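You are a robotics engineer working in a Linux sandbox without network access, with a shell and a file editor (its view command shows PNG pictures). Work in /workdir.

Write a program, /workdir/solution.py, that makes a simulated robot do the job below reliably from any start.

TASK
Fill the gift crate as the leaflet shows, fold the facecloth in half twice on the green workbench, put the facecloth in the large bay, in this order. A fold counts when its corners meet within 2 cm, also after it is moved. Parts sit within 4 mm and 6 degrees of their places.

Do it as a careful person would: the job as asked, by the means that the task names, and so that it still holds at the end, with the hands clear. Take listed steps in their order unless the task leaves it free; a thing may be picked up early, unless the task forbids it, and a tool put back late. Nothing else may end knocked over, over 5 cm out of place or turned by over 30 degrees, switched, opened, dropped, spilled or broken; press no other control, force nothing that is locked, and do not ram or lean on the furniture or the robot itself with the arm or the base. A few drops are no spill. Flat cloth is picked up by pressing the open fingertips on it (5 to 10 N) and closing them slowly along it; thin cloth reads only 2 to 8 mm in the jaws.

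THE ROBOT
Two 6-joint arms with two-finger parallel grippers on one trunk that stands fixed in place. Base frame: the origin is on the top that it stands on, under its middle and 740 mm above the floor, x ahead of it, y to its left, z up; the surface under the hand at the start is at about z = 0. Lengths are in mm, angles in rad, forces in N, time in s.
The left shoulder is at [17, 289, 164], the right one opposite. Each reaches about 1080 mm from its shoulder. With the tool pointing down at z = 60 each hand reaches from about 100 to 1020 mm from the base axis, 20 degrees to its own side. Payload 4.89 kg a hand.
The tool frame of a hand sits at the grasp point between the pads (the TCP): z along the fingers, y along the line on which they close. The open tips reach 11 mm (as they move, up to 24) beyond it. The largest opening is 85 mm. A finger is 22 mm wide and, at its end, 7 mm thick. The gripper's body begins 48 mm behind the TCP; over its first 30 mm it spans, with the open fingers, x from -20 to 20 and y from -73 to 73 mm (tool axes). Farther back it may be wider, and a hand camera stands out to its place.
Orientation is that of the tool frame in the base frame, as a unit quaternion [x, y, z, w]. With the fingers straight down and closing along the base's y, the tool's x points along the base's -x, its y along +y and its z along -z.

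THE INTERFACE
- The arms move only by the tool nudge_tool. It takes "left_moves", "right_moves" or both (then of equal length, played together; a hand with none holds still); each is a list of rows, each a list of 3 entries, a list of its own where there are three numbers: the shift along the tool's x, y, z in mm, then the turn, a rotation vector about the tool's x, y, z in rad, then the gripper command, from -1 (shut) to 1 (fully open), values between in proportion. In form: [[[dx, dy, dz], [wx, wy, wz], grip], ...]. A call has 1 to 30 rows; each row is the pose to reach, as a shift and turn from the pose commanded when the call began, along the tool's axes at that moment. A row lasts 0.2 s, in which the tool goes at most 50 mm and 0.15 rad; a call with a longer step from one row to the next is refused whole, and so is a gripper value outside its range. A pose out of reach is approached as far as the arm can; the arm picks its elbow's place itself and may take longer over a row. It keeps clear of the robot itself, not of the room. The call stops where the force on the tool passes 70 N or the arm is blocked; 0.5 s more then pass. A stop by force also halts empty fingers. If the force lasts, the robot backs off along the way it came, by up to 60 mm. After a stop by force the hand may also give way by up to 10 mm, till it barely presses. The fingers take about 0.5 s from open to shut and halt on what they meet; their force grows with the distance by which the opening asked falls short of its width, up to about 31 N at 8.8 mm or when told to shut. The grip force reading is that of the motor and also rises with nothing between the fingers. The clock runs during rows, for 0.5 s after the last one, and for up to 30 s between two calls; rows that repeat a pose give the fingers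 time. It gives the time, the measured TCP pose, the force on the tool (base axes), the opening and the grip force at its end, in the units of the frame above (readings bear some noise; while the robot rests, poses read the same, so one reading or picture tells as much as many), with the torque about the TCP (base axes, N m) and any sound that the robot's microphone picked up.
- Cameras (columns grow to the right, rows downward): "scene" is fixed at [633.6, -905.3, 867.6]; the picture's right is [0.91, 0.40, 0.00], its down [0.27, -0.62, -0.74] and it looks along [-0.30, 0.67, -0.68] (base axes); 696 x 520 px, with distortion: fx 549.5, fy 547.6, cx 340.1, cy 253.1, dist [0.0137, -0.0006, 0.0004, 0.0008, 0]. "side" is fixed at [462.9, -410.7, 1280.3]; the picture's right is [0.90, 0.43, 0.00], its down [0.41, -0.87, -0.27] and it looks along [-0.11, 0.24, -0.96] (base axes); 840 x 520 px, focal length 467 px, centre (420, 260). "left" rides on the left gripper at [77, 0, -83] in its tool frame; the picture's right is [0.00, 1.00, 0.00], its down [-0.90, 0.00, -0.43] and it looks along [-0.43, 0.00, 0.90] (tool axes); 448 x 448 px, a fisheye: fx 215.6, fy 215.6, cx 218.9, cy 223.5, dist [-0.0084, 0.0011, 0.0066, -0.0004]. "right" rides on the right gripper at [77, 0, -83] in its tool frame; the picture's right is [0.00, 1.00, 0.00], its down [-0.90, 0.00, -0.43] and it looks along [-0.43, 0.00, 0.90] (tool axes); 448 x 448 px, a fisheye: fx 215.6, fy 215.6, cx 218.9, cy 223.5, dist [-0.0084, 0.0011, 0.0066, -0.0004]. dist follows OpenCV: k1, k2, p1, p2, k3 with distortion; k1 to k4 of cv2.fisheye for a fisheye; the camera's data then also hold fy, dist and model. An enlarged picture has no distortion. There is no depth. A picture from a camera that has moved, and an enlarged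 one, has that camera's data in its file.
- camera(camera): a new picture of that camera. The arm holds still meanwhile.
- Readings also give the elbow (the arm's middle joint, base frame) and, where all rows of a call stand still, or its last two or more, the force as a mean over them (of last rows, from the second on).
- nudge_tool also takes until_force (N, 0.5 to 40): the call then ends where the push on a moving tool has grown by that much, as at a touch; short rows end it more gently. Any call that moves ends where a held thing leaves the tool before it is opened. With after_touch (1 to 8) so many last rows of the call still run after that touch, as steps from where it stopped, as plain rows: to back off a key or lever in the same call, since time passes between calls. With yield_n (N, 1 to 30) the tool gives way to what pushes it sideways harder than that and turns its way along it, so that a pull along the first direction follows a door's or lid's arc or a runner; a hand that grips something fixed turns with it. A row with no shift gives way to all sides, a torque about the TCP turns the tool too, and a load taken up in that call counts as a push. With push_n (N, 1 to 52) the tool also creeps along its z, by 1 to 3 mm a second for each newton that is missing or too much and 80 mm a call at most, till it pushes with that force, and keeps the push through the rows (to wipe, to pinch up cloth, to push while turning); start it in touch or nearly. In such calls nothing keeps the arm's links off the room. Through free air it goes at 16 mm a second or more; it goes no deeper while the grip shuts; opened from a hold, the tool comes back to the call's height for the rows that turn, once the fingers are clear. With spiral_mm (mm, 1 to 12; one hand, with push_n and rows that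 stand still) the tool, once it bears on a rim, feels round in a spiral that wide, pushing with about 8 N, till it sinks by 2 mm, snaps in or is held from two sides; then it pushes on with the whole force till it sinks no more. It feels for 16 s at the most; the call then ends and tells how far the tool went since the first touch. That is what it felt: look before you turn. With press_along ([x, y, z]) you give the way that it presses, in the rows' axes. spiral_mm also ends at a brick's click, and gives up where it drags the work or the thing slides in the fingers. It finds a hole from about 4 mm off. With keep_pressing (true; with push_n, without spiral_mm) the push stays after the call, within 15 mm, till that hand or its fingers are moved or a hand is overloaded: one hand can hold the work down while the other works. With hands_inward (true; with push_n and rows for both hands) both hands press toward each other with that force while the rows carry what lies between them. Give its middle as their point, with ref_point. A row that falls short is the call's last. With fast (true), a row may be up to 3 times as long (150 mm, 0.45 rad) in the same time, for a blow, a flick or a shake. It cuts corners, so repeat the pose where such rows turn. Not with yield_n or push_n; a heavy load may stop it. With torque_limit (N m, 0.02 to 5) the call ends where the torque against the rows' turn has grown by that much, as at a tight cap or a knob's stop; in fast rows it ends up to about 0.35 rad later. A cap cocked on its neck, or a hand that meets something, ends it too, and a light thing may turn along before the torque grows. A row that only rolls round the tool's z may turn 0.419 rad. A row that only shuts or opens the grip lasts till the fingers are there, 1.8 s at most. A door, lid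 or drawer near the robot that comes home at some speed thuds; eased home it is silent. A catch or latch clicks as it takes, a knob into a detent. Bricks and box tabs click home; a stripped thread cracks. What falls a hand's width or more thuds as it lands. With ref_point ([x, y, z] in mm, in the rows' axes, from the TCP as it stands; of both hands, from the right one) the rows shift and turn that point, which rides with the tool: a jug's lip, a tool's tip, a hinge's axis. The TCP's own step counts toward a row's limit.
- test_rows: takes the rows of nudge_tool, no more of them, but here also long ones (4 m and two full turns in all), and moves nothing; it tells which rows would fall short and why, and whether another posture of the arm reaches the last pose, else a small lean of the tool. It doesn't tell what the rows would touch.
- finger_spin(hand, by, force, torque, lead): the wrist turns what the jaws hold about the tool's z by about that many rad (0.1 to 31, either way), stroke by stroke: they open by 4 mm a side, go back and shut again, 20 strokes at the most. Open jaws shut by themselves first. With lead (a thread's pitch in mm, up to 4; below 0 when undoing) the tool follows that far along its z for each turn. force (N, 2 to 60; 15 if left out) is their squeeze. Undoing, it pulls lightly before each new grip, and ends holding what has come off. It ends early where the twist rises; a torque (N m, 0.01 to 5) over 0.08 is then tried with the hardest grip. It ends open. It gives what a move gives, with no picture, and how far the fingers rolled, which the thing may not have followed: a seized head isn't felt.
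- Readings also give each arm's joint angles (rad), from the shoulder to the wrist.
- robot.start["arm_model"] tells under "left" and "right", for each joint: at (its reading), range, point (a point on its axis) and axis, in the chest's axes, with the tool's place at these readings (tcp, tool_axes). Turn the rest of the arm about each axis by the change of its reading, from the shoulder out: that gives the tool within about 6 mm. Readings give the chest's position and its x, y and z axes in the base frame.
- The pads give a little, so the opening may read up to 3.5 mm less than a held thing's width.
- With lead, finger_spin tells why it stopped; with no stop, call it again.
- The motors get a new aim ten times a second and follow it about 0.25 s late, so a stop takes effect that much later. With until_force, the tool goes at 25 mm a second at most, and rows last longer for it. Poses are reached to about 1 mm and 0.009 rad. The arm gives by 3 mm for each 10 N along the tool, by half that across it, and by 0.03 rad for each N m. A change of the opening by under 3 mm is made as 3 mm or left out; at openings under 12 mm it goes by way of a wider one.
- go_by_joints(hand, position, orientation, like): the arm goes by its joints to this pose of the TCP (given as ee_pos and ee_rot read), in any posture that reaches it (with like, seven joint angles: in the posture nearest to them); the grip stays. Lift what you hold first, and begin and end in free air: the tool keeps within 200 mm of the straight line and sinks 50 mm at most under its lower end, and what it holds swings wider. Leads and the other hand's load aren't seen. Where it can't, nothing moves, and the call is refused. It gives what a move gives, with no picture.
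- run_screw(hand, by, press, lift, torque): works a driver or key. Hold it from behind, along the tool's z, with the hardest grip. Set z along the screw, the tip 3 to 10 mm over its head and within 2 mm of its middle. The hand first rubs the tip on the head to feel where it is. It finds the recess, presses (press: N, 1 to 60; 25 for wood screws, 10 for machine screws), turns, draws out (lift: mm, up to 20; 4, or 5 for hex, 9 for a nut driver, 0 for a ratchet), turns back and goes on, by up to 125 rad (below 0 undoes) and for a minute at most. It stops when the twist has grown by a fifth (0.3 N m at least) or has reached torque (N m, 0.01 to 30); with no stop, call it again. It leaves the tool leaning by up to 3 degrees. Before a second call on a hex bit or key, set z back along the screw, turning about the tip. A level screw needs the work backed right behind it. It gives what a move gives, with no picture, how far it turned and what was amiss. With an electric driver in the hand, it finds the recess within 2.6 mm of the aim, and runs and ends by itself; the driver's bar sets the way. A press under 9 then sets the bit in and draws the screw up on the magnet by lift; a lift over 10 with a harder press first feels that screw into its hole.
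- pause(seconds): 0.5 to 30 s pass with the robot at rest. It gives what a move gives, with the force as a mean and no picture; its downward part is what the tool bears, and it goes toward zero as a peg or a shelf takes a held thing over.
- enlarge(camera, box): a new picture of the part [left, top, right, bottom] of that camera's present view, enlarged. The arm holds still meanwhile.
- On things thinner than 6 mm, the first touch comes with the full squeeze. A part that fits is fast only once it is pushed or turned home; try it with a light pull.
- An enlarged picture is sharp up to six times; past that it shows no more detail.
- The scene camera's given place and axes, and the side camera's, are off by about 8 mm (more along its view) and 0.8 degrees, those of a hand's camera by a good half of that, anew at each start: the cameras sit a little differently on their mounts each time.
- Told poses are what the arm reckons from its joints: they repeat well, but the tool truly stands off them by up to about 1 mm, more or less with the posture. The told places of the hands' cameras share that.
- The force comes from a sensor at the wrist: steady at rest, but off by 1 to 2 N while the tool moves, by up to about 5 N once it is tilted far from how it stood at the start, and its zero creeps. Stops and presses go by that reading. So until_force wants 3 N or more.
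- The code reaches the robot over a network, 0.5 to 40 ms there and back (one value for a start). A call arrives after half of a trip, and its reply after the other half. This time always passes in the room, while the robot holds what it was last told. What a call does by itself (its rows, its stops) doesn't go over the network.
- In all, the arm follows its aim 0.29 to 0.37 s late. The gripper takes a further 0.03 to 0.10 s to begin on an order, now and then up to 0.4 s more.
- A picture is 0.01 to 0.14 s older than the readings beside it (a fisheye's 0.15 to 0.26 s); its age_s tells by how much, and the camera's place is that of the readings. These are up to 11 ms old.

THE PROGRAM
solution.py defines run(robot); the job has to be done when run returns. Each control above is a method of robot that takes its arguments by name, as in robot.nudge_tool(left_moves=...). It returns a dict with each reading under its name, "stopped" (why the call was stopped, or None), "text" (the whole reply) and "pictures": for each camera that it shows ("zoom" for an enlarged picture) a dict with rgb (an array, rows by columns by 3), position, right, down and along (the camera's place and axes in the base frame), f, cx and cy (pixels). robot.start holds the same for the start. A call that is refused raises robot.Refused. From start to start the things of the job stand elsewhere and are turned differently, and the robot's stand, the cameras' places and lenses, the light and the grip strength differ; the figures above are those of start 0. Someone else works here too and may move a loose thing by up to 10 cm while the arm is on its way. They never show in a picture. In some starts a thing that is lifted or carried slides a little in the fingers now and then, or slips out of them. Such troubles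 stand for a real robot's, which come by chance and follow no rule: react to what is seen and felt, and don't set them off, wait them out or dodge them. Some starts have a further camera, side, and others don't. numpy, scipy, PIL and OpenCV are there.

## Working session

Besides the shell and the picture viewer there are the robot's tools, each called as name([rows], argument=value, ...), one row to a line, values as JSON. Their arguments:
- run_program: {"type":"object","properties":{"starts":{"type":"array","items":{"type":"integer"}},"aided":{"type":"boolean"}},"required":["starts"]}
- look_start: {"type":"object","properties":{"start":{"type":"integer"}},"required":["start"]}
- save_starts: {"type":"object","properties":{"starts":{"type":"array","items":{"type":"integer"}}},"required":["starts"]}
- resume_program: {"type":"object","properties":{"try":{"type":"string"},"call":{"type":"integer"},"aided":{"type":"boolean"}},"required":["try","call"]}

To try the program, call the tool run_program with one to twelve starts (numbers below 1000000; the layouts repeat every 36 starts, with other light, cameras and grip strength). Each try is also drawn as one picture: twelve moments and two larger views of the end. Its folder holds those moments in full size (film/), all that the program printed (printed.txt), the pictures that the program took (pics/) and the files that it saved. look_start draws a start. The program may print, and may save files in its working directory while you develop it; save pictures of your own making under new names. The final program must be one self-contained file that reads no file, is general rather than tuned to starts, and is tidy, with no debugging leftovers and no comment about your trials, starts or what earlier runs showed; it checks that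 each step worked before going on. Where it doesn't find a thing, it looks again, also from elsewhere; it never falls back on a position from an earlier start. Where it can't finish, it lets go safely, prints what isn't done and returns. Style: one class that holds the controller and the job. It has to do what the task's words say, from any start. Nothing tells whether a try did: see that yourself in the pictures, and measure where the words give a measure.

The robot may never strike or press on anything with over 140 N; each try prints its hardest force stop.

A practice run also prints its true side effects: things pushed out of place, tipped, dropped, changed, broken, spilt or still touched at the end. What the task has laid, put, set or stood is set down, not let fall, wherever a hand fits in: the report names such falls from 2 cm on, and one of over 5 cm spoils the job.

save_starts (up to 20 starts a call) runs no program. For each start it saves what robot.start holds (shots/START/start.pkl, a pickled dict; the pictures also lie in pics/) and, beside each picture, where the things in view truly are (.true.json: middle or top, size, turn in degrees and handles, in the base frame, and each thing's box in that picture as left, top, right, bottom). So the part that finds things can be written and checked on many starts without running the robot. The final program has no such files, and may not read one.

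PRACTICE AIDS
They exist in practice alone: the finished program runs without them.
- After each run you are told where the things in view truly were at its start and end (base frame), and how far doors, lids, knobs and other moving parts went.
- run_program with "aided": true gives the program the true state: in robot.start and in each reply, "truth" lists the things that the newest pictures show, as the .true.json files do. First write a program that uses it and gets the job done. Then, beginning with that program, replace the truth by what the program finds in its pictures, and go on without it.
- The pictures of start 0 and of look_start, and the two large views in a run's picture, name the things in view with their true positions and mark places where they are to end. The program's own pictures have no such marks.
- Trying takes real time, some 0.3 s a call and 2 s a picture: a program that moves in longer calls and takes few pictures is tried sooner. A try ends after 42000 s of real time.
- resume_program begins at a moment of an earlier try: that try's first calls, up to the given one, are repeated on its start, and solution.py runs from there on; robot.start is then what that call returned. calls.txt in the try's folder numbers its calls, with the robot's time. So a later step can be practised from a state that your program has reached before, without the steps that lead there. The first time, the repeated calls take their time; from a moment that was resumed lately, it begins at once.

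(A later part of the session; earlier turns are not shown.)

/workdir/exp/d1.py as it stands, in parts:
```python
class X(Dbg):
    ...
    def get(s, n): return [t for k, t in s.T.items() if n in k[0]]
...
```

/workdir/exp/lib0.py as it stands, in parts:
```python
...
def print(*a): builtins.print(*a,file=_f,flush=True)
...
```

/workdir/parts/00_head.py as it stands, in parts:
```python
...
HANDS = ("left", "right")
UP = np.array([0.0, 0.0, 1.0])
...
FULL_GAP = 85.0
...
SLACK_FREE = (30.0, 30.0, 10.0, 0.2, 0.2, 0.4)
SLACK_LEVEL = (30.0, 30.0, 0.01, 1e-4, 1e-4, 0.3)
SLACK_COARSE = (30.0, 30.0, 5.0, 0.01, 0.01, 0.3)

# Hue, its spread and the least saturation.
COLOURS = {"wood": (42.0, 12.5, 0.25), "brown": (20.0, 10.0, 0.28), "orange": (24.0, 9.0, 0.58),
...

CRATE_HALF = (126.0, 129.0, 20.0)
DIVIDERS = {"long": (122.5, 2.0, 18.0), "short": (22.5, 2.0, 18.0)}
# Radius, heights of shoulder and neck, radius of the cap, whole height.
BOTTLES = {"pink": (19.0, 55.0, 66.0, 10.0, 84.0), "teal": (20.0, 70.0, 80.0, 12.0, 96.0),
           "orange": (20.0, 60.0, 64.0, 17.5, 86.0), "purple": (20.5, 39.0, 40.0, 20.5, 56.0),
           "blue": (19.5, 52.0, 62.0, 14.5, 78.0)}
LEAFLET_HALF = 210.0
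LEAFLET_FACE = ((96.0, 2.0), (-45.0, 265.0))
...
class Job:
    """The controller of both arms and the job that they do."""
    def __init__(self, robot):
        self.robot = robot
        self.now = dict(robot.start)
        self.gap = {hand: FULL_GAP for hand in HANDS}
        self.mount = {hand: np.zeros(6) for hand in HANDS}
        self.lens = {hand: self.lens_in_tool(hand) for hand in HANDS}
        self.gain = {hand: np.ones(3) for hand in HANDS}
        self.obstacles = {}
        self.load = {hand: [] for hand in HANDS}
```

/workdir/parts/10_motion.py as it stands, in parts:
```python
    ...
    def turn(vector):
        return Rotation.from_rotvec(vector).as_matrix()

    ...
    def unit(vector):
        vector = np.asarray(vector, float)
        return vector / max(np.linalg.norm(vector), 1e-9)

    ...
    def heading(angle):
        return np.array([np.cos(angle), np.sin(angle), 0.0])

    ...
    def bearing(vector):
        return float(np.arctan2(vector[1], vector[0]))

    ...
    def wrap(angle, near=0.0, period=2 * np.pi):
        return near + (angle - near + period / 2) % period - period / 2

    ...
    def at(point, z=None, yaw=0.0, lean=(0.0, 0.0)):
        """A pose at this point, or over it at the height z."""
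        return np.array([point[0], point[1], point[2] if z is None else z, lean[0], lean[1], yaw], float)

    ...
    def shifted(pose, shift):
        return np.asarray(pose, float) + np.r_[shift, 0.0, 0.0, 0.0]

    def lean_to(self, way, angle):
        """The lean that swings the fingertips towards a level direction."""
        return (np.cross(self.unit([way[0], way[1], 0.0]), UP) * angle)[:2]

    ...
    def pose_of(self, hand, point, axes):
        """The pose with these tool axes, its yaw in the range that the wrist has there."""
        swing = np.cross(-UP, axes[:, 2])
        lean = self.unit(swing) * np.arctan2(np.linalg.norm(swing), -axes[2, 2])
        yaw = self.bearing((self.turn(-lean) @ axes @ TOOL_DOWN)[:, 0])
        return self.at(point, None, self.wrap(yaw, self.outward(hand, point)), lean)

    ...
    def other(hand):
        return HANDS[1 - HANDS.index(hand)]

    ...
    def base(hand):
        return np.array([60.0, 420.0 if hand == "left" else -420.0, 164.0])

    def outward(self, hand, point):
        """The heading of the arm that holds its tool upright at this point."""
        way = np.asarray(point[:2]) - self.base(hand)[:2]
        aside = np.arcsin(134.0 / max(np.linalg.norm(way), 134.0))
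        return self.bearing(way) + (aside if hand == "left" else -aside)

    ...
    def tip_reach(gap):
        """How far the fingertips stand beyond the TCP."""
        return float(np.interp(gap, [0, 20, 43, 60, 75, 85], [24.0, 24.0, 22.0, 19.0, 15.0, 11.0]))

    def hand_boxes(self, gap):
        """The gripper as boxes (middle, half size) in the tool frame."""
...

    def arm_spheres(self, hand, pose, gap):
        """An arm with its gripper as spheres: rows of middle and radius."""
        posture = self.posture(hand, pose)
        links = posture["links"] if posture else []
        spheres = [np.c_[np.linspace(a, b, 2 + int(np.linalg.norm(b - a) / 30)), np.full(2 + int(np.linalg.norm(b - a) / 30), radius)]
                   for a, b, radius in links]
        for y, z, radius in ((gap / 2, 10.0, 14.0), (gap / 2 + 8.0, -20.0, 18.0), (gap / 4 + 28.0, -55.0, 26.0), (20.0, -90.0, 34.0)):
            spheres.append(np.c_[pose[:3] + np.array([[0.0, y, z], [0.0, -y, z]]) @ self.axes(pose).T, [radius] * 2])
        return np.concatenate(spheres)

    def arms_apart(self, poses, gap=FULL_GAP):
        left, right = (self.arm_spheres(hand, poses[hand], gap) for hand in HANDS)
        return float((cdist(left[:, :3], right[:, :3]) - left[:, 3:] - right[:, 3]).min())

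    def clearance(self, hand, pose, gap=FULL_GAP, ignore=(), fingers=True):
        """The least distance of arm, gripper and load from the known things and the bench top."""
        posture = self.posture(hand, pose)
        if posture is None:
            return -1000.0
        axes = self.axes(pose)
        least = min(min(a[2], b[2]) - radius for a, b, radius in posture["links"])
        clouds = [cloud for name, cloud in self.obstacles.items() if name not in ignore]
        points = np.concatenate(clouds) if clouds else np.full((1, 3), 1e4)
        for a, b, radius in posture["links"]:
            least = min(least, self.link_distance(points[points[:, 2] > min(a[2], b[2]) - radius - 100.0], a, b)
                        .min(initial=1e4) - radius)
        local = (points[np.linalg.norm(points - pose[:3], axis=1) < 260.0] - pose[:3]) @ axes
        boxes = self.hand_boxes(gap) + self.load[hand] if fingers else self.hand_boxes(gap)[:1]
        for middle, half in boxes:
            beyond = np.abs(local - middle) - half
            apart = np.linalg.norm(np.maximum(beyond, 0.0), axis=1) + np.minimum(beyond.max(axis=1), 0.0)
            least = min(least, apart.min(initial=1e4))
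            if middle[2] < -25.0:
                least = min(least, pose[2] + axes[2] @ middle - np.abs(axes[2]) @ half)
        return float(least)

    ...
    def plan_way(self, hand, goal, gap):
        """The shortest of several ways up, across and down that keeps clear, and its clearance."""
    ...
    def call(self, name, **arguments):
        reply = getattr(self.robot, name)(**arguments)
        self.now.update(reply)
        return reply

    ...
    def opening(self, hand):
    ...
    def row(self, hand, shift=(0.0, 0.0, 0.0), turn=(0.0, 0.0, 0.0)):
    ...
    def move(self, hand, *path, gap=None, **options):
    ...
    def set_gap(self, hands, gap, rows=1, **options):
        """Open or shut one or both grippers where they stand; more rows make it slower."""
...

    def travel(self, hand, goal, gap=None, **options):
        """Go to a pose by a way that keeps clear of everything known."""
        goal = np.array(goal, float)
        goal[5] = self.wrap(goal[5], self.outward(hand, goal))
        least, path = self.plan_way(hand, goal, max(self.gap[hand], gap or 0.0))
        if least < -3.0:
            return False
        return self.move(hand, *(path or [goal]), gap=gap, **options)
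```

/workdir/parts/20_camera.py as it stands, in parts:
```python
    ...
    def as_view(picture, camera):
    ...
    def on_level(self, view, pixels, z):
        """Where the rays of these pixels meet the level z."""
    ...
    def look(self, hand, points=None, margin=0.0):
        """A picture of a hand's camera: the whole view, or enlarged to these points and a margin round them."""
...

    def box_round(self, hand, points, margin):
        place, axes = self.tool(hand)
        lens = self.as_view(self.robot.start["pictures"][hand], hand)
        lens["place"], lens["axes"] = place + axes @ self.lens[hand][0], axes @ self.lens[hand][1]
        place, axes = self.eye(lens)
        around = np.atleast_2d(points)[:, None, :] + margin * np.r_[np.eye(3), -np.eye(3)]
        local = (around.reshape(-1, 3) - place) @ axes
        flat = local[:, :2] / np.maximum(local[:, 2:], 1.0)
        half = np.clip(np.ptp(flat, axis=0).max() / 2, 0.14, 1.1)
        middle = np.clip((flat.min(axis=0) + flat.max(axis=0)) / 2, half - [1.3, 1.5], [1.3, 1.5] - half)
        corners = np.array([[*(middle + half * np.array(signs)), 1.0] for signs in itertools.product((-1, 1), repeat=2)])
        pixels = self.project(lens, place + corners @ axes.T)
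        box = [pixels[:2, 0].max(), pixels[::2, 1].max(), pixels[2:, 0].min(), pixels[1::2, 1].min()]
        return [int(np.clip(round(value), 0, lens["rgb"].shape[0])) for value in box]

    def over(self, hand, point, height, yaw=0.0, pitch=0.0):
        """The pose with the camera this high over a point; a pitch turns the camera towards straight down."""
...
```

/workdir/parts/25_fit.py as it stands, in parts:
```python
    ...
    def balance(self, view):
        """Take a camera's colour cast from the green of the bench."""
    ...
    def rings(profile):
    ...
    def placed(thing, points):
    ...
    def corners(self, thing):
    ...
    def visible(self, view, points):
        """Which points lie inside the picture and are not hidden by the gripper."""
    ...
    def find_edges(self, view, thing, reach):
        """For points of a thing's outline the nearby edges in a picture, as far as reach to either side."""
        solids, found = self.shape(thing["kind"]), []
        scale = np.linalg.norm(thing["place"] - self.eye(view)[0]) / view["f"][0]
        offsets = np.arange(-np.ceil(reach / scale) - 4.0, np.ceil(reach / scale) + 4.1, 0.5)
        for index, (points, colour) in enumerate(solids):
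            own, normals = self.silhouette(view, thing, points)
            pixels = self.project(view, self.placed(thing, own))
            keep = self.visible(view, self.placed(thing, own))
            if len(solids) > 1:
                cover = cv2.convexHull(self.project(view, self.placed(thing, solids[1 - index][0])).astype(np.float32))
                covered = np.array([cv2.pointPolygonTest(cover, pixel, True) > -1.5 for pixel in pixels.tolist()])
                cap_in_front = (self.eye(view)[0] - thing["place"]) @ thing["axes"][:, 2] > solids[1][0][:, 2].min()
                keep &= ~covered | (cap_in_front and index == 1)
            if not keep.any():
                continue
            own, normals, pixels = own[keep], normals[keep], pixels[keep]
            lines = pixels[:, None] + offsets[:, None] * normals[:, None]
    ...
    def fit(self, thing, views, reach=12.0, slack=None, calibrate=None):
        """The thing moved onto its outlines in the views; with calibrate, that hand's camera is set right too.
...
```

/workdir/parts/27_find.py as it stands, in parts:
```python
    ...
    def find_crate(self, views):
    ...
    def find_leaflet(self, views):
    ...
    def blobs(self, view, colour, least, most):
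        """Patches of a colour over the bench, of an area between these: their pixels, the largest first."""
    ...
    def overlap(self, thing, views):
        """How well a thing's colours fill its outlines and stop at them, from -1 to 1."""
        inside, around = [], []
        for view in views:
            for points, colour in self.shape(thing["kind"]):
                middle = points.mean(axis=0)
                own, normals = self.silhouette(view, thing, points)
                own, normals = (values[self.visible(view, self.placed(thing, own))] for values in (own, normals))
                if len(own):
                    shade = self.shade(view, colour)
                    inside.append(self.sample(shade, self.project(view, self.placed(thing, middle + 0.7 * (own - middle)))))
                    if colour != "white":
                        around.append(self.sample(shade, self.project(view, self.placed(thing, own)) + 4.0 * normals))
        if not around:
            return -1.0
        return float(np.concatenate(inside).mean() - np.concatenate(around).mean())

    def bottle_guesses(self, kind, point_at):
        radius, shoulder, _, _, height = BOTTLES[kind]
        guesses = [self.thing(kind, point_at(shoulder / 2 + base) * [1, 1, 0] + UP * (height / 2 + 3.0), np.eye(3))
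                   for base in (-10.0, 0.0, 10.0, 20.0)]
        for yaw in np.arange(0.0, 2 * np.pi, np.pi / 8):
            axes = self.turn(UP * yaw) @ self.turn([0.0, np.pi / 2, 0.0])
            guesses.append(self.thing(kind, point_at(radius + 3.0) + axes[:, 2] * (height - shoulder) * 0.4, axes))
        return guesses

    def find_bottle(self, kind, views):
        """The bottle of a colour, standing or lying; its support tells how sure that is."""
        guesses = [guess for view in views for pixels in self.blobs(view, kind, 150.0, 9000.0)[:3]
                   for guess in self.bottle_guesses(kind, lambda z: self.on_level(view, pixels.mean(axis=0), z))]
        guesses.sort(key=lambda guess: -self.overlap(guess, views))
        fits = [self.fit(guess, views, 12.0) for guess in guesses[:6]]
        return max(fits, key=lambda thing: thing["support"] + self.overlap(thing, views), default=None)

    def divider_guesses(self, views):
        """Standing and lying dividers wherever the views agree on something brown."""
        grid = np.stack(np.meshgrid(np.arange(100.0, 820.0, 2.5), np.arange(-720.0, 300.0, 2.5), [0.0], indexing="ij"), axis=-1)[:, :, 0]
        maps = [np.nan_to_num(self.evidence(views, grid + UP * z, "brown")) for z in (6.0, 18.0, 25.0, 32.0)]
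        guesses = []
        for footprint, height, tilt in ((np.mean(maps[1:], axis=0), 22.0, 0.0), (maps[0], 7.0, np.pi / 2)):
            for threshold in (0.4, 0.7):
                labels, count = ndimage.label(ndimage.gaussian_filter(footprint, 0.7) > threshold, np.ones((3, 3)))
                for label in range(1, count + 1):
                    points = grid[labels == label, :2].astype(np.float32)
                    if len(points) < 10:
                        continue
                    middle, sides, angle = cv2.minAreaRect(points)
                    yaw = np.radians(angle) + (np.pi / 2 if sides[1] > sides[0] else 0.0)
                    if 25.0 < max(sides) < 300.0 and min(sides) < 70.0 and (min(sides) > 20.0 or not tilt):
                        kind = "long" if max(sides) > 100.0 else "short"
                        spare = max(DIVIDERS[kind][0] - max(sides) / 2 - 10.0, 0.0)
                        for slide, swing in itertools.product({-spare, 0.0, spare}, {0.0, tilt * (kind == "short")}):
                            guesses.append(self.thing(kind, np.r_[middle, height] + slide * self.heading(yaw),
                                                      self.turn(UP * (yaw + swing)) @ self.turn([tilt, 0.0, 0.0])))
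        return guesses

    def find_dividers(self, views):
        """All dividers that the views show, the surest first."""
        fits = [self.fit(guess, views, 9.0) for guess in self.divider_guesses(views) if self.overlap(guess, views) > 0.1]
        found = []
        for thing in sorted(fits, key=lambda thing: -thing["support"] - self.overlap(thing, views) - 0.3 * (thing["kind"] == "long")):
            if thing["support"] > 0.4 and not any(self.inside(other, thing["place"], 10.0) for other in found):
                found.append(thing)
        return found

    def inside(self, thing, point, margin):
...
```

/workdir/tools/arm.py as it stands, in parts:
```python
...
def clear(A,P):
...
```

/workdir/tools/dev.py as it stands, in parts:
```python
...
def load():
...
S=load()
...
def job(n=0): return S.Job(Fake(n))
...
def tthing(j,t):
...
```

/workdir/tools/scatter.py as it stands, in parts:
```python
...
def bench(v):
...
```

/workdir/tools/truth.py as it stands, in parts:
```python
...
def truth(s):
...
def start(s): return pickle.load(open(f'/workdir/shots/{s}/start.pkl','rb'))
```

View /workdir/view/a.png

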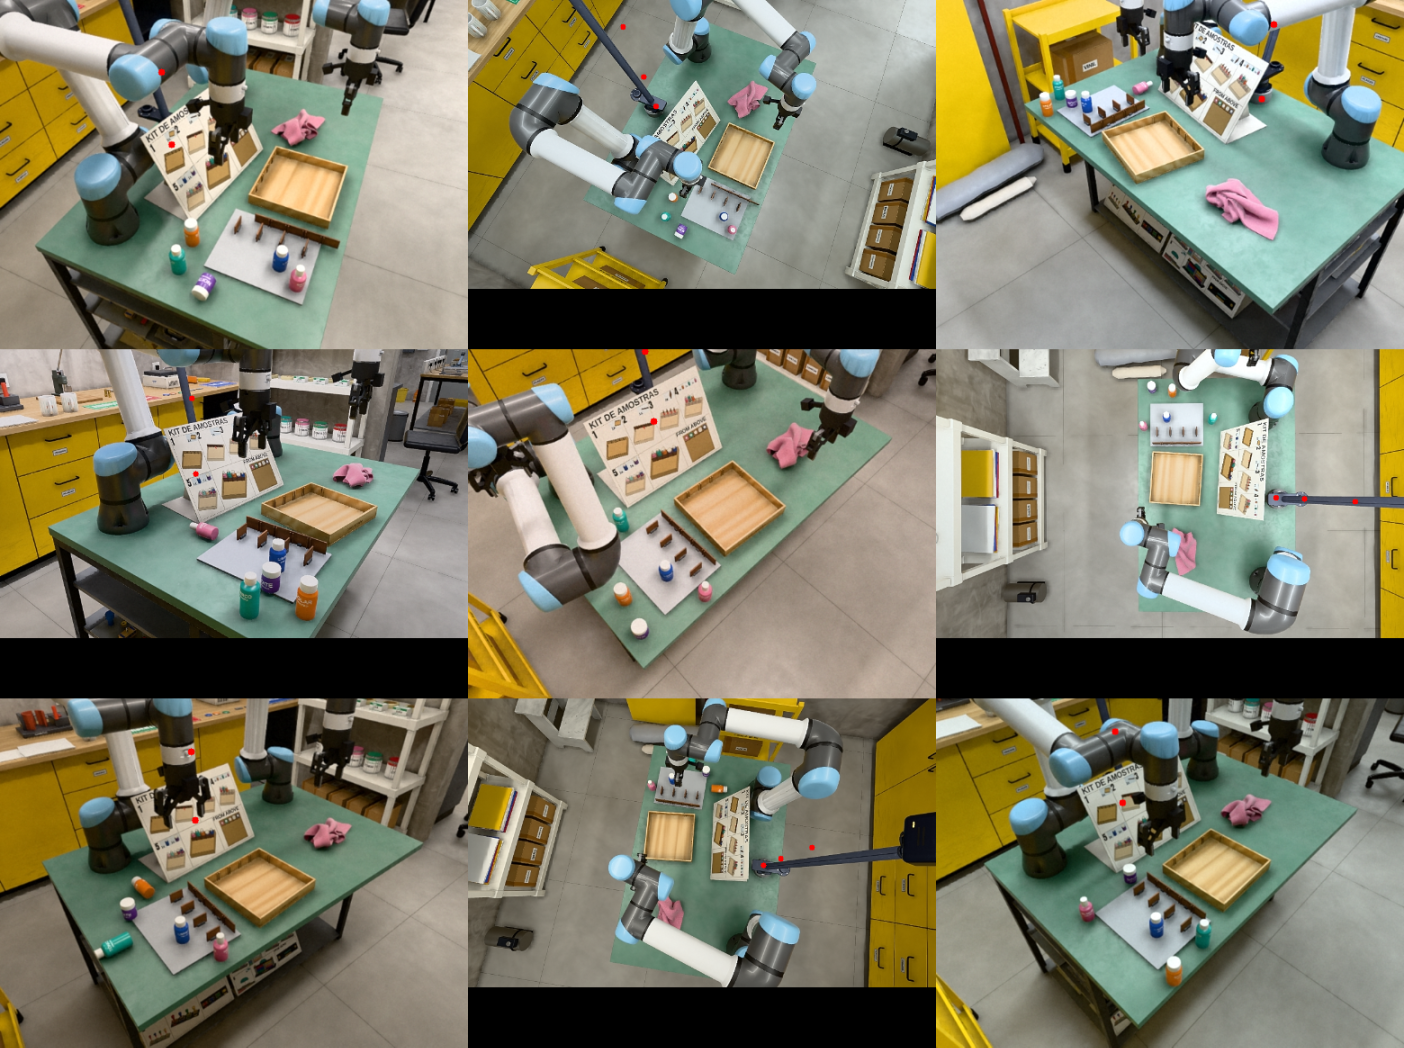

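```bash
cd /workdir && python3 - <<'EOF'
import re
def sub(p,a,b,n=1):
    s=open(p).read(); assert a in s,(p,a); open(p,'w').write(s.replace(a,b) if n==0 else s.replace(a,b,n))
h='parts/00_head.py'
sub(h,'''BOTTLES = {"pink": (19.0, 55.0, 66.0, 10.0, 84.0), "teal": (20.0, 70.0, 80.0, 12.0, 96.0),
           "orange": (20.0, 60.0, 64.0, 17.5, 86.0), "purple": (20.5, 39.0, 40.0, 20.5, 56.0),
           "blue": (19.5, 52.0, 62.0, 14.5, 78.0)}''','''BOTTLES = {"pink": (19.0, 56.0, 65.0, 10.0, 84.0), "teal": (20.0, 70.0, 80.0, 11.8, 96.0),
           "orange": (20.0, 59.0, 65.0, 16.5, 86.0), "purple": (20.5, 38.0, 41.0, 20.5, 56.0),
           "blue": (19.5, 54.0, 61.0, 14.0, 78.0)}''')
sub(h,'CRATE_HALF = (126.0, 129.0, 20.0)\n','''CRATE_HALF = (126.0, 129.0, 20.0)
CRATE_FLOOR, CRATE_RIM = 5.0, 40.0
''')
sub(h,'LEAFLET_HALF =','''# The leaflet's steps: each part with its place in the crate, x towards the large bay, and its turn.
STEPS = ([("long", -72.0, 0.0, np.pi / 2)] + [("short", -97.0, y, 0.0) for y in (-75.0, -25.0, 25.0, 75.0)]
         + [(kind, -97.0, 50.0 * bay - 100.0, 0.0) for bay, kind in enumerate(("pink", "teal", "orange", "purple", "blue"))])
LEAFLET_HALF =''')
sub(h,"        self.obstacles = {}\n        self.load = {hand: [] for hand in HANDS}\n",'''        self.held = {hand: None for hand in HANDS}
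        self.things = {}
        self.seated = []
        self.obstacles = {"mast": self.rings([(z, 36.0) for z in np.arange(0.0, 1000.0, 40.0)])[::3]}
''')
m='parts/10_motion.py'
sub(m,"self.hand_boxes(gap) + self.load[hand] if fingers else self.hand_boxes(gap)[:1]\n","self.hand_boxes(gap)\n        if load and self.held[hand]:\n            corners = self.corners(self.held[hand])\n            boxes.append(((corners.max(axis=0) + corners.min(axis=0)) / 2, np.ptp(corners, axis=0) / 2))\n")
sub(m,"ignore=(), fingers=True):","ignore=(), load=True, only_arm=False):")
sub(m,"        local = (points[np.linalg.norm(points - pose[:3], axis=1) < 260.0]","        if only_arm:\n            return float(least)\n        local = (points[np.linalg.norm(points - pose[:3], axis=1) < 260.0]")
s=open(m).read(); s=s[:s.index('    def travel(')]
s+='''    def go(self, hand, *path, **options):
        if not self.move(hand, *path, **options):
            raise RuntimeError(f"the {hand} arm was stopped: {self.now['stopped']}")

    def go_exactly(self, hand, goal, **options):
        for _ in range(3):
            self.go(hand, goal, **options)
            if np.abs((self.pose(hand) - goal) * [1, 1, 0.5, 60, 60, 120]).max() < 0.15:
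                break

    def travel(self, hand, goal, gap=None):
        """Go to a pose by a way that keeps clear of everything known; an empty other hand makes room."""
        goal = np.array(goal, float)
        goal[5] = self.wrap(goal[5], self.outward(hand, goal))
        widest = max(self.gap[hand], gap or 0.0)
        least, path = self.plan_way(hand, goal, widest)
        if least < 10.0 and not self.held[self.other(hand)] and not self.parked(self.other(hand)) and not self.parked(hand, goal):
            self.park(self.other(hand))
            least, path = self.plan_way(hand, goal, widest)
        if least < -4.0:
            raise RuntimeError(f"no clear way for the {hand} arm")
        self.go(hand, *(path or [goal]), gap=gap, step=36.0 if self.held[hand] else 46.0)

    def home(self, hand):
        return self.at(self.base(hand) * [0.0, 1.1, 0.0] + [430.0, 0.0, 400.0])

    def parked(self, hand, pose=None):
        return np.linalg.norm((self.pose(hand) if pose is None else pose)[:3] - self.home(hand)[:3]) < 30.0

    def park(self, hand):
        if not self.parked(hand):
            self.travel(hand, self.home(hand))

    def right_arms(self):
        """Bring an arm that stands in another posture into the one with the elbow up."""
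        for hand in HANDS:
            posture = self.posture(hand, self.pose(hand))
            if posture is None or np.abs(posture["joints"] - self.now[hand + "_joint angles"]).max() > 0.4:
                self.call("go_by_joints", hand=hand, position=self.home(hand)[:3].tolist(), orientation=[0, 1, 0, 0],
                          like=self.posture(hand, self.home(hand))["joints"].tolist())
'''
open(m,'w').write(s)
c='parts/20_camera.py'
s=open(c).read(); a=s.index('    def box_round('); b=s.index('        around = ')
s=s[:a]+'''    def lens_view(self, hand, place, axes):
        """What is known of a hand camera's view, were the tool to stand there."""
        return dict(self.as_view(self.robot.start["pictures"][hand], hand), place=place + axes @ self.lens[hand][0],
                    axes=axes @ self.lens[hand][1], tool=(place, axes), gap=self.gap[hand])

    def box_round(self, hand, points, margin):
        lens = self.lens_view(hand, *self.tool(hand))
        place, axes = self.eye(lens)
'''+s[b:]
s+='''
    def vantage(self, hand, eyes, points, yaws=None, beside=()):
        """A pose with the camera at one of the eyes that sees the points and keeps clear, also of these poses of the other arm."""
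        points, best = np.atleast_2d(points), (-np.inf, None)
        for rank, eye in enumerate(np.asarray(eyes, float)):
            sight = self.unit(points.mean(axis=0) - eye)
            lean = self.lean_to(sight, np.arccos(-sight[2])) if yaws is None else (0.0, 0.0)
            for yaw in np.arange(0.0, 2 * np.pi, np.pi / 4) if yaws is None else yaws:
                pose = self.at(eye, None, yaw, lean)
                pose = self.shifted(pose, -self.axes(pose) @ self.lens[hand][0])
                pose[5] = self.wrap(yaw, self.outward(hand, pose))
                room = self.clearance(hand, pose)
                if room > 5.0:
                    room = min([room] + [self.arms_apart({hand: pose, self.other(hand): other}) - 20.0 for other in beside])
                    seen = self.visible(self.lens_view(hand, pose[:3], self.axes(pose)), points).mean()
                    merit = min(room, 35.0) + 80.0 * seen - 2.0 * abs(pose[5] - self.pose(hand)[5]) - 3.0 * rank
                    if room > 5.0 and merit > best[0]:
                        best = (merit, pose)
        return best[1]

    def look_from(self, hand, eyes, points, margin, yaws=None):
        """An enlarged view of points from one of the eyes, as a list: empty if the hand can't get to any."""
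        pose = self.vantage(hand, eyes, points, yaws)
        if pose is None:
            return []
        self.travel(hand, pose, gap=FULL_GAP)
        return [self.look(hand, points, margin)]
'''
open(c,'w').write(s)
f='parts/25_fit.py'
sub(f,"            keep = self.visible(view, self.placed(thing, own))\n","            keep = self.visible(view, self.placed(thing, own)) & (self.placed(thing, own)[:, 2] > thing.get(\"hidden below\", -np.inf))\n")
f='parts/27_find.py'
s=open(f).read(); a=s.index('    def bottle_guesses'); b=s.index('    def divider_guesses')
s=s[:a]+'''    def find_bottle(self, kind, views):
        """The bottle of a colour, standing or lying; None if the views don't show it."""
        radius, shoulder, _, _, height = BOTTLES[kind]
        standing, lying = [], []
        for view in views:
            for pixels in self.blobs(view, kind, 100.0, 9000.0)[:3]:
                for z, flip in itertools.product(np.linspace(0.0, shoulder + 8.0, 6), (0.0, np.pi)):
                    place = self.on_level(view, pixels.mean(axis=0), z + flip / np.pi * (height - shoulder))
                    standing.append(self.thing(kind, [*place[:2], height / 2 + 3.0], self.turn([flip, 0.0, 0.0])))
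                for yaw, z in itertools.product(np.arange(0.0, 2 * np.pi, np.pi / 8), (radius + 3.0, radius + CRATE_RIM)):
                    axes = self.turn(UP * yaw) @ self.turn([0.0, np.pi / 2, 0.0])
                    place = self.on_level(view, pixels.mean(axis=0), z) + axes[:, 2] * (height - shoulder) * 0.4
                    lying.append(self.thing(kind, place, axes))
        fits = [self.fit(guess, views, 12.0) for guesses in (standing, lying)
                for guess in sorted(guesses, key=lambda guess: -self.overlap(guess, views))[:4]]
        return max((thing for thing in fits if thing["support"] > 0.45 and self.rests(thing)),
                   key=lambda thing: thing["support"] + 0.5 * self.overlap(thing, views), default=None)

    def rests(self, thing):
        return -12.0 < self.corners(thing)[:, 2].min() < CRATE_RIM + 15.0

'''+s[b:]
s=s.replace('''            if thing["support"] > 0.4 and not any(self.inside(other, thing["place"], 10.0) for other in found):''','''            if thing["support"] > 0.5 and self.rests(thing) and not any(self.inside(other, thing["place"], 19.0) for other in found):''')
s=s.replace("np.arange(-720.0, 300.0, 2.5)","np.arange(-720.0, 420.0, 2.5)")
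open(f,'w').write(s)
EOF
cat > parts/30_scene.py <<'EOF'

    # ------------------------------------------------------------------ knowing the scene

    def surface(self, kind):
        """Points all over a thing, in its own frame."""
        def grid(*spans):
            return np.array(list(itertools.product(*spans)))

        if kind == "crate":
            points = grid(np.linspace(-1.0, 1.0, 43), np.linspace(-1.0, 1.0, 44), (10.0, 25.0, CRATE_RIM)) * [*CRATE_HALF[:2], 1.0]
            return points[np.any(np.abs(points[:, :2]) > np.array(CRATE_HALF[:2]) - 7.0, axis=1)]
        if kind == "leaflet":
            return np.array([[x, y, z] for x, z in np.linspace(*LEAFLET_FACE, 21) for y in np.linspace(-LEAFLET_HALF, LEAFLET_HALF, 29)])
        if kind in DIVIDERS:
            length, thickness, height = DIVIDERS[kind]
            return grid(np.linspace(-length, length, int(length / 3)), (-thickness, thickness), np.linspace(-height, height, 5))
        radius, shoulder, neck, cap_radius, height = BOTTLES[kind]
        levels = np.linspace(0.0, height, 14)
        return self.rings(zip(levels - height / 2, np.interp(levels, (shoulder, neck), (radius, cap_radius))))[::2]

    def note(self, name, thing):
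        """Remember where a thing is, or with None that it is there no more."""
        if thing is None:
            self.things.pop(name, None)
            self.obstacles.pop(name, None)
            return
        self.things[name] = thing
        self.obstacles[name] = self.placed(thing, self.surface(thing["kind"]))
        if name == "crate":
            for step in self.seated:
                self.obstacles[step] = self.placed(self.goal(step), self.surface(step[0]))

    def goal(self, step, lift=0.0):
        """A part at its place in the crate, or so much above it."""
        kind, x, y, yaw = step
        half_height = DIVIDERS[kind][2] if kind in DIVIDERS else BOTTLES[kind][4] / 2
        crate = self.things["crate"]
        return self.thing(kind, self.placed(crate, [x, y, CRATE_FLOOR + half_height + lift]), crate["axes"] @ self.turn(UP * yaw))

    @staticmethod
    def patch(middle, half_x, half_y):
        return np.array([[x, y, 0.0] for x in (-half_x, 0.0, half_x) for y in (-half_y, 0.0, half_y)]) + middle

    def rim(self):
        return self.placed(self.things["crate"], self.patch(UP * CRATE_RIM, *CRATE_HALF[:2]))

    def overview(self):
        """Find crate and leaflet from high above, from one place after another."""
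        for hand, eye in (("left", (490.0, 120.0)), ("left", (600.0, -20.0)), ("right", (520.0, -250.0)), ("left", (450.0, 300.0))):
            pose = self.pose(hand)
            self.go(hand, self.at(pose, max(pose[2], 430.0), pose[5]))
            self.travel(hand, self.over(hand, eye, 540.0, 0.0, 0.3), gap=FULL_GAP)
            view = self.look(hand)
            self.balance(view)
            for name, find in (("crate", self.find_crate), ("leaflet", self.find_leaflet)):
                if name not in self.things:
                    thing = find([view])
                    self.note(name, thing if thing["support"] > 0.45 else None)
            if "crate" in self.things and "leaflet" in self.things:
                return
        raise RuntimeError("the crate and the leaflet were not both found")

    def find_crate_again(self, hand):
        eyes = [self.things["crate"]["place"] + [30.0, y, 560.0] for y in (0.0, -80.0, 80.0)]
        for view in self.look_from(hand, eyes, self.rim(), 170.0):
            crate = self.find_crate([view])
            if crate["support"] > 0.45:
                self.note("crate", crate)
                return
        self.note("crate", None)
        self.overview()

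    def calibrate(self, hand):
        """Find how a hand's camera truly sits, from views of the crate that all have to agree."""
        side = 1.0 if hand == "left" else -1.0
        for _ in range(3):
            views = []
            for x, y, z, yaw in ((-30.0, 150.0, 470.0, 0.2), (70.0, -110.0, 430.0, -1.4), (20.0, 0.0, 270.0, -2.9),
                                 (10.0, 30.0, 260.0, -1.5), (0.0, 0.0, 265.0, 0.1), (10.0, 40.0, 330.0, 1.2)):
                eyes = [self.things["crate"]["place"] + [x + out, side * y, z + rise] for rise in (0.0, 50.0) for out in (0.0, 50.0)]
                views += self.look_from(hand, eyes, self.rim(), 25.0, [side * yaw, side * yaw * 0.8])
            self.mount[hand] = np.zeros(6)
            crate = self.fit(self.things["crate"], views, 20.0, SLACK_LEVEL, calibrate=hand)
            if len(views) > 3 and min(self.fit(crate, [view], 1.5, SLACK_LEVEL)["support"] for view in views) > 0.5:
                self.note("crate", crate)
                return
            self.mount[hand] = np.zeros(6)
            self.find_crate_again(hand)
        raise RuntimeError(f"the {hand} camera could not be checked against the crate")

    def measure_leaflet(self, hand):
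        for reach in (20.0, None):
            leaflet = self.things["leaflet"]
            eyes = [self.placed(leaflet, [x, y, 560.0]) for x in (260.0, 340.0) for y in (0.0, 100.0, -100.0)]
            views = self.look_from(hand, eyes, self.corners(leaflet), 25.0 if reach else 130.0)
            leaflet = self.fit(leaflet, views, reach, SLACK_COARSE) if reach or not views else self.find_leaflet(views)
            if leaflet["support"] > 0.5:
                self.note("leaflet", leaflet)
                return

    def survey(self, everywhere=False):
        """Find the parts that are still loose: on the right of the crate, or all over the bench."""
        crate = self.things["crate"]["place"]
        right = self.patch([470.0, crate[1] - 330.0, 20.0], 290.0, 230.0)
        stations = [("right", right, (360.0, -60.0)), ("right", right, (610.0, 70.0)), ("right", right, (560.0, -130.0))]
        if everywhere:
            middle = self.patch([500.0, crate[1], 20.0], 260.0, 260.0)
            stations += [("right", right, (420.0, 90.0)), ("right", middle, (460.0, -100.0)), ("left", middle, (620.0, 30.0)),
                         ("left", middle, (450.0, 130.0))]
        views = []
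        for hand, points, (x, y) in stations:
            eyes = [[x + out, points[4, 1] + y - aside, z] for z in (540.0, 480.0) for aside in (0.0, 80.0) for out in (0.0, -60.0)]
            views += self.look_from(hand, eyes, points, 20.0)
        for name in self.loose():
            self.note(name, None)
        wanted = [step[0] for step in STEPS if step not in self.seated]
        found = [self.find_bottle(kind, views) for kind in wanted if kind in BOTTLES]
        if any(kind in DIVIDERS for kind in wanted):
            found += [thing for thing in self.find_dividers(views)
                      if not any(self.inside(self.goal(step), thing["place"], 8.0) for step in self.seated)]
        for number, thing in enumerate(found):
            if thing and thing["kind"] in wanted:
                wanted.remove(thing["kind"])
                self.note(f"{thing['kind']} {number}", thing)
        if wanted and not everywhere:
            self.survey(everywhere=True)

    def loose(self, kind=None):
        return [name for name, thing in self.things.items()
                if name not in ("crate", "leaflet") and kind in (None, thing["kind"])]
EOF
cat > parts/35_parts.py <<'EOF'

    # ------------------------------------------------------------------ taking parts

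    def grips(self, thing):
        """The ways to hold a part: place and axes of the tool in the part's frame, its width there, a merit."""
        kind, (x, y, z), ways = thing["kind"], np.eye(3), []
        if kind in DIVIDERS:
            length, thickness, height = DIVIDERS[kind]
            for sign in (1.0, -1.0):
                for along in (0.0, 50.0, -50.0, 100.0, -100.0) if kind == "long" else (0.0,):
                    ways.append((along * x + sign * (height - 22.0) * z, -sign * z, y, 2 * thickness, -abs(along) / 10))
                if kind == "long":
                    ways += [(along * x + sign * (thickness + 0.4) * y, -sign * y, x, 11.0, -15.0) for along in (75.0, -75.0)]
                else:
                    ways.append((-sign * (thickness - 0.7) * y, -sign * y, x, 2 * length, -15.0))
                    ways.append((sign * (length - 20.0) * x, -sign * x, y, 2 * thickness, -15.0))
        else:
            radius, _, neck, cap_radius, height = BOTTLES[kind]
            for angle in np.arange(0.0, np.pi, np.pi / 8):
                ways.append(((height / 2 - min(height - neck - 0.5, 17.0)) * z, -z, self.heading(angle), 2 * cap_radius, 0.0))
                ways.append(((18.0 - height / 2) * z, z, self.heading(angle), 2 * radius, -15.0))
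            down = self.unit(-thing["axes"][2] * [1.0, 1.0, 0.0] + [1e-6, 0.0, 0.0])
            for foot, swing in itertools.product((0.25, 0.15, 0.4), (0.0, 0.3, -0.3)):
                way = self.turn(swing * z) @ down
                ways.append(((foot - 0.5) * height * z + 8.0 * way, way, np.cross(z, way), 2 * radius,
                             -15.0 - 20.0 * abs(foot - 0.25) - 10.0 * abs(swing)))
        return [{"place": tips - self.tip_reach(width) * way, "axes": np.c_[np.cross(sign * across, way), sign * across, way],
                 "width": width, "merit": merit} for tips, way, across, width, merit in ways for sign in (1.0, -1.0)]

    def grip_pose(self, hand, thing, grip):
        return self.pose_of(hand, self.placed(thing, grip["place"]), thing["axes"] @ grip["axes"])

    def backed(self, pose, distance):
        return self.shifted(pose, -distance * self.axes(pose)[:, 2])

    def plan_pick(self, name, hands=HANDS[::-1]):
        """The best hand, grip and opening for a loose part, and how much room they leave."""
        thing, best = self.things[name], {"room": -1000.0, "merit": -np.inf}
        for hand, grip in itertools.product(hands, self.grips(thing)):
            pose = self.grip_pose(hand, thing, grip)
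            if np.linalg.norm(pose[3:5]) > 0.75:
                continue
            for spare in (24.0, 12.0):
                room = min(self.clearance(hand, self.backed(pose, back), grip["width"] + spare, (name,)) for back in (0.0, 40.0, 85.0))
                merit = (3.0 * min(room, 8.0) + 0.3 * min(room, 30.0) + grip["merit"] + 0.4 * spare - 10.0 * np.linalg.norm(pose[3:5])
                         - 1.5 * abs(pose[5] - self.outward(hand, pose)) - np.linalg.norm(pose[:3] - self.base(hand)) / 50.0)
                if merit > best["merit"]:
                    best = dict(grip, hand=hand, gap=grip["width"] + spare, room=room, merit=merit)
                if room > 8.0 or room < -100.0:
                    break
        return best

    def pick(self, kind):
        """Look closely at a loose part of this kind, take it and lift it. Gives the hand that holds it."""
        if not self.loose(kind):
            self.survey()
        if not self.loose(kind):
            raise RuntimeError(f"the {NAMES[kind]} was not found")
        name = max(self.loose(kind), key=lambda name: self.plan_pick(name)["merit"])
        self.make_room([name])
        plan, thing = self.plan_pick(name), self.things[name]
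        if plan["room"] < -2.0:
            self.note(name, None)
            raise RuntimeError(f"there is no room to take the {NAMES[kind]}")
        hand = plan["hand"]
        pose = self.grip_pose(hand, thing, plan)
        level = 310.0 if kind == "long" else 250.0
        eyes = [np.r_[thing["place"][:2], level + rise] for rise in (0.0, 60.0)]
        views = self.look_from(hand, eyes, self.corners(thing), 35.0, [pose[5], pose[5] + 1.57, pose[5] - 1.57])
        for last in (False, True):
            if last:
                self.travel(hand, self.backed(self.grip_pose(hand, thing, plan), 85.0), gap=plan["gap"])
                views.append(self.look(hand, self.corners(thing), 20.0))
            if views:
                thing = self.fit(thing, views, 6.0 if last else 12.0, SLACK_NEAR)
                if self.fit(thing, views[-1:], 1.5, SLACK_FIXED)["support"] < 0.45:
                    self.note(name, None)
                    self.survey()
                    raise RuntimeError(f"the {NAMES[kind]} is no longer where it was seen")
                self.note(name, thing)
        pose = self.grip_pose(hand, thing, plan)
        self.take(hand, thing, plan, pose)
        self.note(name, None)
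        self.go(hand, self.shifted(self.pose(hand), UP * 25.0), step=8.0)
        self.go(hand, self.shifted(self.pose(hand), UP * 85.0), step=25.0)
        self.check_hold(hand)
        return hand

    def take(self, hand, thing, grip, pose):
        """Close in on a thing and shut the fingers on it."""
        self.go(hand, self.backed(pose, grip.get("depth", 34.0)), step=25.0)
        if self.corners(thing)[:, 2].max() < 35.0 and thing["kind"] in DIVIDERS:
            self.move(hand, self.backed(pose, -8.0), step=2.5, until_force=4.0)
            self.back_off(hand, 0.5)
            missed = np.linalg.norm(self.pose(hand)[:3] - pose[:3]) > 6.0
        else:
            missed = not self.move(hand, pose, step=5.0, until_force=5.0) and np.linalg.norm(self.pose(hand)[:3] - pose[:3]) > 5.0
        if missed:
            raise RuntimeError(f"the fingers met something on their way to the {NAMES[thing['kind']]}")
        self.set_gap(hand, max(grip["width"] - 4.0, 0.0), rows=3)
        self.set_gap(hand, 0.0)
        if not grip["width"] - 4.5 < self.opening(hand) < grip["width"] + 3.0 or self.opening(hand) < 1.0:
            self.set_gap(hand, grip["gap"])
            raise RuntimeError(f"the fingers did not get the {NAMES[thing['kind']]}")
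        place, axes = self.tool(hand)
        self.held[hand] = dict(self.thing(thing["kind"], (thing["place"] - place) @ axes * [1.0, 0.0, 1.0], axes.T @ thing["axes"]),
                               width=self.opening(hand))

    def back_off(self, hand, distance):
        """From a touch, back along the tool till it presses no more, and that much farther."""
        pressing = max(-np.dot(self.now[hand + "_force"], self.tool(hand)[1][:, 2]), 0.0)
        self.move(hand, self.backed(self.pose(hand), distance + min(0.03 * pressing, 1.0)))

    def check_hold(self, hand):
        held = self.held[hand]
        if self.opening(hand) < max(held["width"] - 8.0, min(0.4 * held["width"], 1.2)):
            self.held[hand] = None
            raise RuntimeError(f"the {NAMES[held['kind']]} slipped out of the fingers")

    def carried(self, hand, pose=None):
        """The held thing in the base frame, with the tool where it is or at a pose."""
        place, axes = self.tool(hand) if pose is None else (pose[:3], self.axes(pose))
        held = self.held[hand]
        return dict(held, place=place + axes @ held["place"], axes=axes @ held["axes"])

    def note_carried(self, hand, thing):
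        place, axes = self.tool(hand)
        self.held[hand].update(place=(thing["place"] - place) @ axes, axes=axes.T @ thing["axes"])

    def holding_pose(self, hand, place, axes):
        """The pose of the tool that brings its held thing to this place and these axes."""
        tool_axes = axes @ self.held[hand]["axes"].T
        return self.pose_of(hand, place - tool_axes @ self.held[hand]["place"], tool_axes)

    def let_go(self, hand, spare=14.0, back=70.0):
        self.gap[hand] = max(self.opening(hand) - 2.0, 0.0)
        self.set_gap(hand, min(self.opening(hand) + spare, FULL_GAP), rows=3)
        self.held[hand] = None
        self.go(hand, self.backed(self.pose(hand), back), step=18.0)

    # ------------------------------------------------------------------ turning a part upright

    def plan_hand_over(self, giver):
        """Poses of both hands at which the other one can take the held part by its top."""
        taker, held, best = self.other(giver), self.held[giver], {"merit": -np.inf}
        grips = [grip for grip in self.grips(held) if grip["merit"] == 0.0]
        across = held["axes"].T[:, 1]
        if held["kind"] in BOTTLES:
            grips = sorted(grips, key=lambda grip: -abs(grip["axes"][:, 1] @ across))[:2]
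        middle = self.things["crate"]["place"][1]
        leans = [(0.0, 0.0)] + [self.lean_to(self.heading(way), angle) for angle in (0.5, 0.8, 1.2, 1.57) for way in np.arange(8) * np.pi / 4]
        for grip, lean, yaw, x in itertools.product(grips, leans, np.arange(8) * np.pi / 4, (560.0, 480.0)):
            taking = self.at([x, middle - 40.0, 300.0], None, yaw, lean)
            taking[5] = self.wrap(yaw, self.outward(taker, taking))
            axes = self.axes(taking) @ grip["axes"].T
            giving = self.holding_pose(giver, taking[:3] - axes @ grip["place"], axes)
            ease = -sum(8.0 * (pose[3:5] @ pose[3:5]) + 2.0 * abs(pose[5] - self.outward(hand, pose))
                        for hand, pose in ((giver, giving), (taker, taking)))
            if ease + 40.0 < best["merit"]:
                continue
            room = min(self.clearance(giver, giving), self.clearance(taker, taking), self.clearance(taker, self.backed(taking, 90.0)))
            if room > 15.0:
                room = min(room, self.arms_apart({giver: giving, taker: taking}, 40.0, fingers=False))
                if room > 5.0 and min(room, 40.0) + ease > best["merit"]:
                    best = dict(grip, merit=min(room, 40.0) + ease, giving=giving, gap=grip["width"] + 30.0)
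        return best

    def hand_over(self, giver):
        """Pass a part that was taken lying to the other hand, which takes it by its top."""
        taker, plan = self.other(giver), self.plan_hand_over(giver)
        if "giving" not in plan:
            raise RuntimeError("the hands cannot reach each other")
        self.park(taker)
        self.travel(giver, plan["giving"])
        self.check_hold(giver)
        self.travel(taker, self.backed(self.grip_pose(taker, self.carried(giver), plan), 110.0), gap=plan["gap"])
        views = [self.look(hand, self.corners(self.carried(giver)), 25.0) for hand in HANDS]
        thing = self.fit(self.carried(giver), views, 14.0, SLACK_FREE)
        if thing["support"] > 0.35:
            self.note_carried(giver, thing)
        thing = self.carried(giver)
        self.take(taker, thing, plan, self.grip_pose(taker, thing, plan))
        self.let_go(giver, 20.0, 90.0)
        self.check_hold(taker)
        self.park(giver)
        return taker

    # ------------------------------------------------------------------ seating parts

    def seating_pose(self, hand, step, way, lift=0.0):
        """The pose that holds the part at its place, or so much above it, in one of its alike ways round."""
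        goal, held = self.goal(step, lift), self.held[hand]
        if step[0] in BOTTLES:
            across = self.bearing(held["axes"][1])
            axes = goal["axes"] @ self.turn(UP * ((0.0, np.pi, 0.5, np.pi - 0.5)[way] - across))
        else:
            axes = goal["axes"] @ np.diag([(1, 1, 1), (-1, -1, 1), (1, -1, -1), (-1, 1, -1)][way])
        return self.holding_pose(hand, goal["place"], axes)

    def plan_seating(self, hand, step):
        """The best way round for the held part; None if this hold allows none."""
        best = (-np.inf, None)
        for way in range(4):
            pose = self.seating_pose(hand, step, way)
            room = min(self.clearance(hand, self.shifted(pose, UP * lift), self.opening(hand) + 12.0, load=False) for lift in (0.0, 60.0, 120.0))
            merit = min(room, 6.0) - 2.0 * abs(pose[5] - self.outward(hand, pose)) - 3.0 * (way > 1)
            if room > 0.5 and np.linalg.norm(pose[3:5]) < 0.8 and merit > best[0]:
                best = (merit, way)
        return best[1]

    def post_watcher(self, hand, step, way):
        """Bring the other hand to where its camera sees the crate and the part over it from the side."""
        watcher, place = self.other(hand), self.goal(step, 30.0)["place"]
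        side = 1.0 if watcher == "left" else -1.0
        eyes = [place + 290.0 * self.heading(side * angle) + UP * height for height in (220.0, 290.0) for angle in (0.9, 1.15, 0.65, 1.45)]
        beside = [self.seating_pose(hand, step, way, lift) for lift in (0.0, 70.0, 150.0)]
        pose = self.vantage(watcher, eyes, np.r_[self.rim(), [place + UP * 60.0] * 6], beside=beside)
        if pose is None:
            raise RuntimeError("there is no place to watch the crate from")
        if np.abs((self.pose(watcher) - pose) * [1, 1, 1, 100, 100, 100]).max() > 5.0:
            self.travel(watcher, pose, gap=FULL_GAP)

    def aligned_views(self, hand, points):
        """Views of both hands on the crate and these points, the other hand's made to agree with this one's on the crate."""
        views, crates = [], []
        for looker in (hand, self.other(hand)):
            views.append(self.look(looker, np.r_[self.rim(), points], 15.0))
            crates.append(self.fit(self.things["crate"], views[-1:], 10.0, SLACK_COARSE))
        if min(crate["support"] for crate in crates) < 0.4:
            crates[1] = self.find_crate(views[1:])
            crates[0] = self.fit(crates[1], views[:1], 10.0, SLACK_COARSE)
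            if min(crate["support"] for crate in crates) < 0.4:
                self.go(hand, self.shifted(self.pose(hand), UP * 100.0))
                self.park(hand)
                self.find_crate_again(self.other(hand))
                raise RuntimeError("the crate is no longer where it was seen")
        swing = crates[0]["axes"] @ crates[1]["axes"].T
        shift = crates[0]["place"] - swing @ crates[1]["place"]
        views[1].update(place=shift + swing @ views[1]["place"], axes=swing @ views[1]["axes"],
                        tool=(shift + swing @ views[1]["tool"][0], swing @ views[1]["tool"][1]))
        self.note("crate", crates[0])
        return views

    def measure_carried(self, hand):
        """See how the held part stands to the crate."""
        self.check_hold(hand)
        thing = self.carried(hand)
        views = self.aligned_views(hand, self.corners(thing))
        fits = [self.fit(thing, views, 6.0, SLACK_NEAR)]
        if fits[0]["support"] < 0.75:
            place, axes = self.tool(hand)
            for sag, swing in itertools.product((0.0, 9.0), (0.0, 0.15, -0.15, 0.35, -0.35)):
                swung = self.turn(swing * axes[:, 1])
                guess = dict(thing, place=place + swung @ (thing["place"] - place) - sag * UP, axes=swung @ thing["axes"])
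                fits.append(self.fit(guess, views, 12.0, SLACK_FREE))
        thing = max(fits, key=lambda thing: thing["support"])
        if thing["support"] < 0.35:
            raise RuntimeError(f"the {NAMES[thing['kind']]} cannot be made out in the fingers")
        self.note_carried(hand, thing)

    def seat(self, hand, step, way):
        """Line the held part up over its place, lower it to the crate's floor and let go."""
        kind, low = step[0], CRATE_RIM - CRATE_FLOOR + 4.0
        self.post_watcher(hand, step, way)
        self.travel(hand, self.seating_pose(hand, step, way, 115.0 if kind in BOTTLES else 75.0))
        self.measure_carried(hand)
        for attempt in range(4):
            for _ in range(4):
                goal = self.seating_pose(hand, step, way, low)
                self.go_exactly(hand, self.at(goal, max(goal[2], self.pose(hand)[2] - 5.0), goal[5], goal[3:5]), step=20.0)
                self.go_exactly(hand, goal, step=20.0)
                self.measure_carried(hand)
                goal = self.seating_pose(hand, step, way, low)
                miss = np.abs(self.corners(self.carried(hand, goal)) - self.corners(self.carried(hand))).max()
                if miss < 1.5:
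                    break
            self.go_exactly(hand, goal)
            if self.lower(hand, step, way, attempt):
                break
            self.go(hand, self.shifted(self.pose(hand), UP * (goal[2] + 4.0 - self.pose(hand)[2])), step=10.0)
            self.measure_carried(hand)
        else:
            raise RuntimeError(f"the {NAMES[kind]} does not go into its place")
        self.let_go(hand, 12.0, 100.0)

    def lower(self, hand, step, way, attempt):
        """Lower the part till it touches; True if that is on the crate's floor."""
        floor = self.seating_pose(hand, step, way)

        def above_floor():
            return self.pose(hand)[2] - floor[2]

        free = self.move(hand, self.shifted(self.pose(hand), -13.0 * UP), step=1.5, until_force=4.0)
        if not free and attempt and step[0] in DIVIDERS:
            self.call("nudge_tool", **{hand + "_moves": [self.row(hand)] * 3}, push_n=8.0, spiral_mm=2.5, press_along=list(-self.tool(hand)[1][2]))
            free = above_floor() < CRATE_RIM - CRATE_FLOOR - 6.0
        if free:
            self.move(hand, self.shifted(self.pose(hand), -(above_floor() + 5.0) * UP), step=2.5, until_force=6.0)
        return above_floor() < 2.5

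    def in_place(self, hand, step):
        """Whether a part that has been let go is seen at its place."""
        goal = dict(self.goal(step), **{"hidden below": CRATE_RIM - 2.0})
        views = self.aligned_views(hand, self.corners(goal))
        goal.update(self.goal(step))
        thing = self.fit(goal, views, 5.0, SLACK_NEAR)
        top = UP * (goal["place"][2] - CRATE_FLOOR - self.things["crate"]["place"][2])
        return thing["support"] > 0.3 and np.abs(self.placed(thing, top) - self.placed(goal, top)).max() < 3.5

    def fill(self, step):
        """Get one part into its place."""
        for _ in range(6):
            try:
                hand = next((hand for hand in HANDS if self.held[hand]), None) or self.pick(step[0])
                if self.plan_seating(hand, step) is None:
                    hand = self.hand_over(hand)
                way = self.plan_seating(hand, step)
                if way is None:
                    raise RuntimeError(f"the {NAMES[step[0]]} cannot be held over its place")
                self.seat(hand, step, way)
                if not self.in_place(hand, step):
                    raise RuntimeError(f"the {NAMES[step[0]]} is not seen in its place")
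                self.seated.append(step)
                self.note("crate", self.things["crate"])
                return
            except RuntimeError as trouble:
                self.recover(trouble)
        raise RuntimeError(f"the {NAMES[step[0]]} is not in its place")

    def recover(self, trouble):
        """After a step that went wrong: see what the hands still hold, and lift them clear."""
        print("Trying again:", trouble)
        for hand in HANDS:
            try:
                if self.held[hand]:
                    self.check_hold(hand)
            except RuntimeError:
                pass
            pose = self.pose(hand)
            if pose[2] < 170.0:
                self.move(hand, self.backed(pose, 40.0), self.at(self.backed(pose, 40.0), 200.0, pose[5], pose[3:5]), step=20.0)

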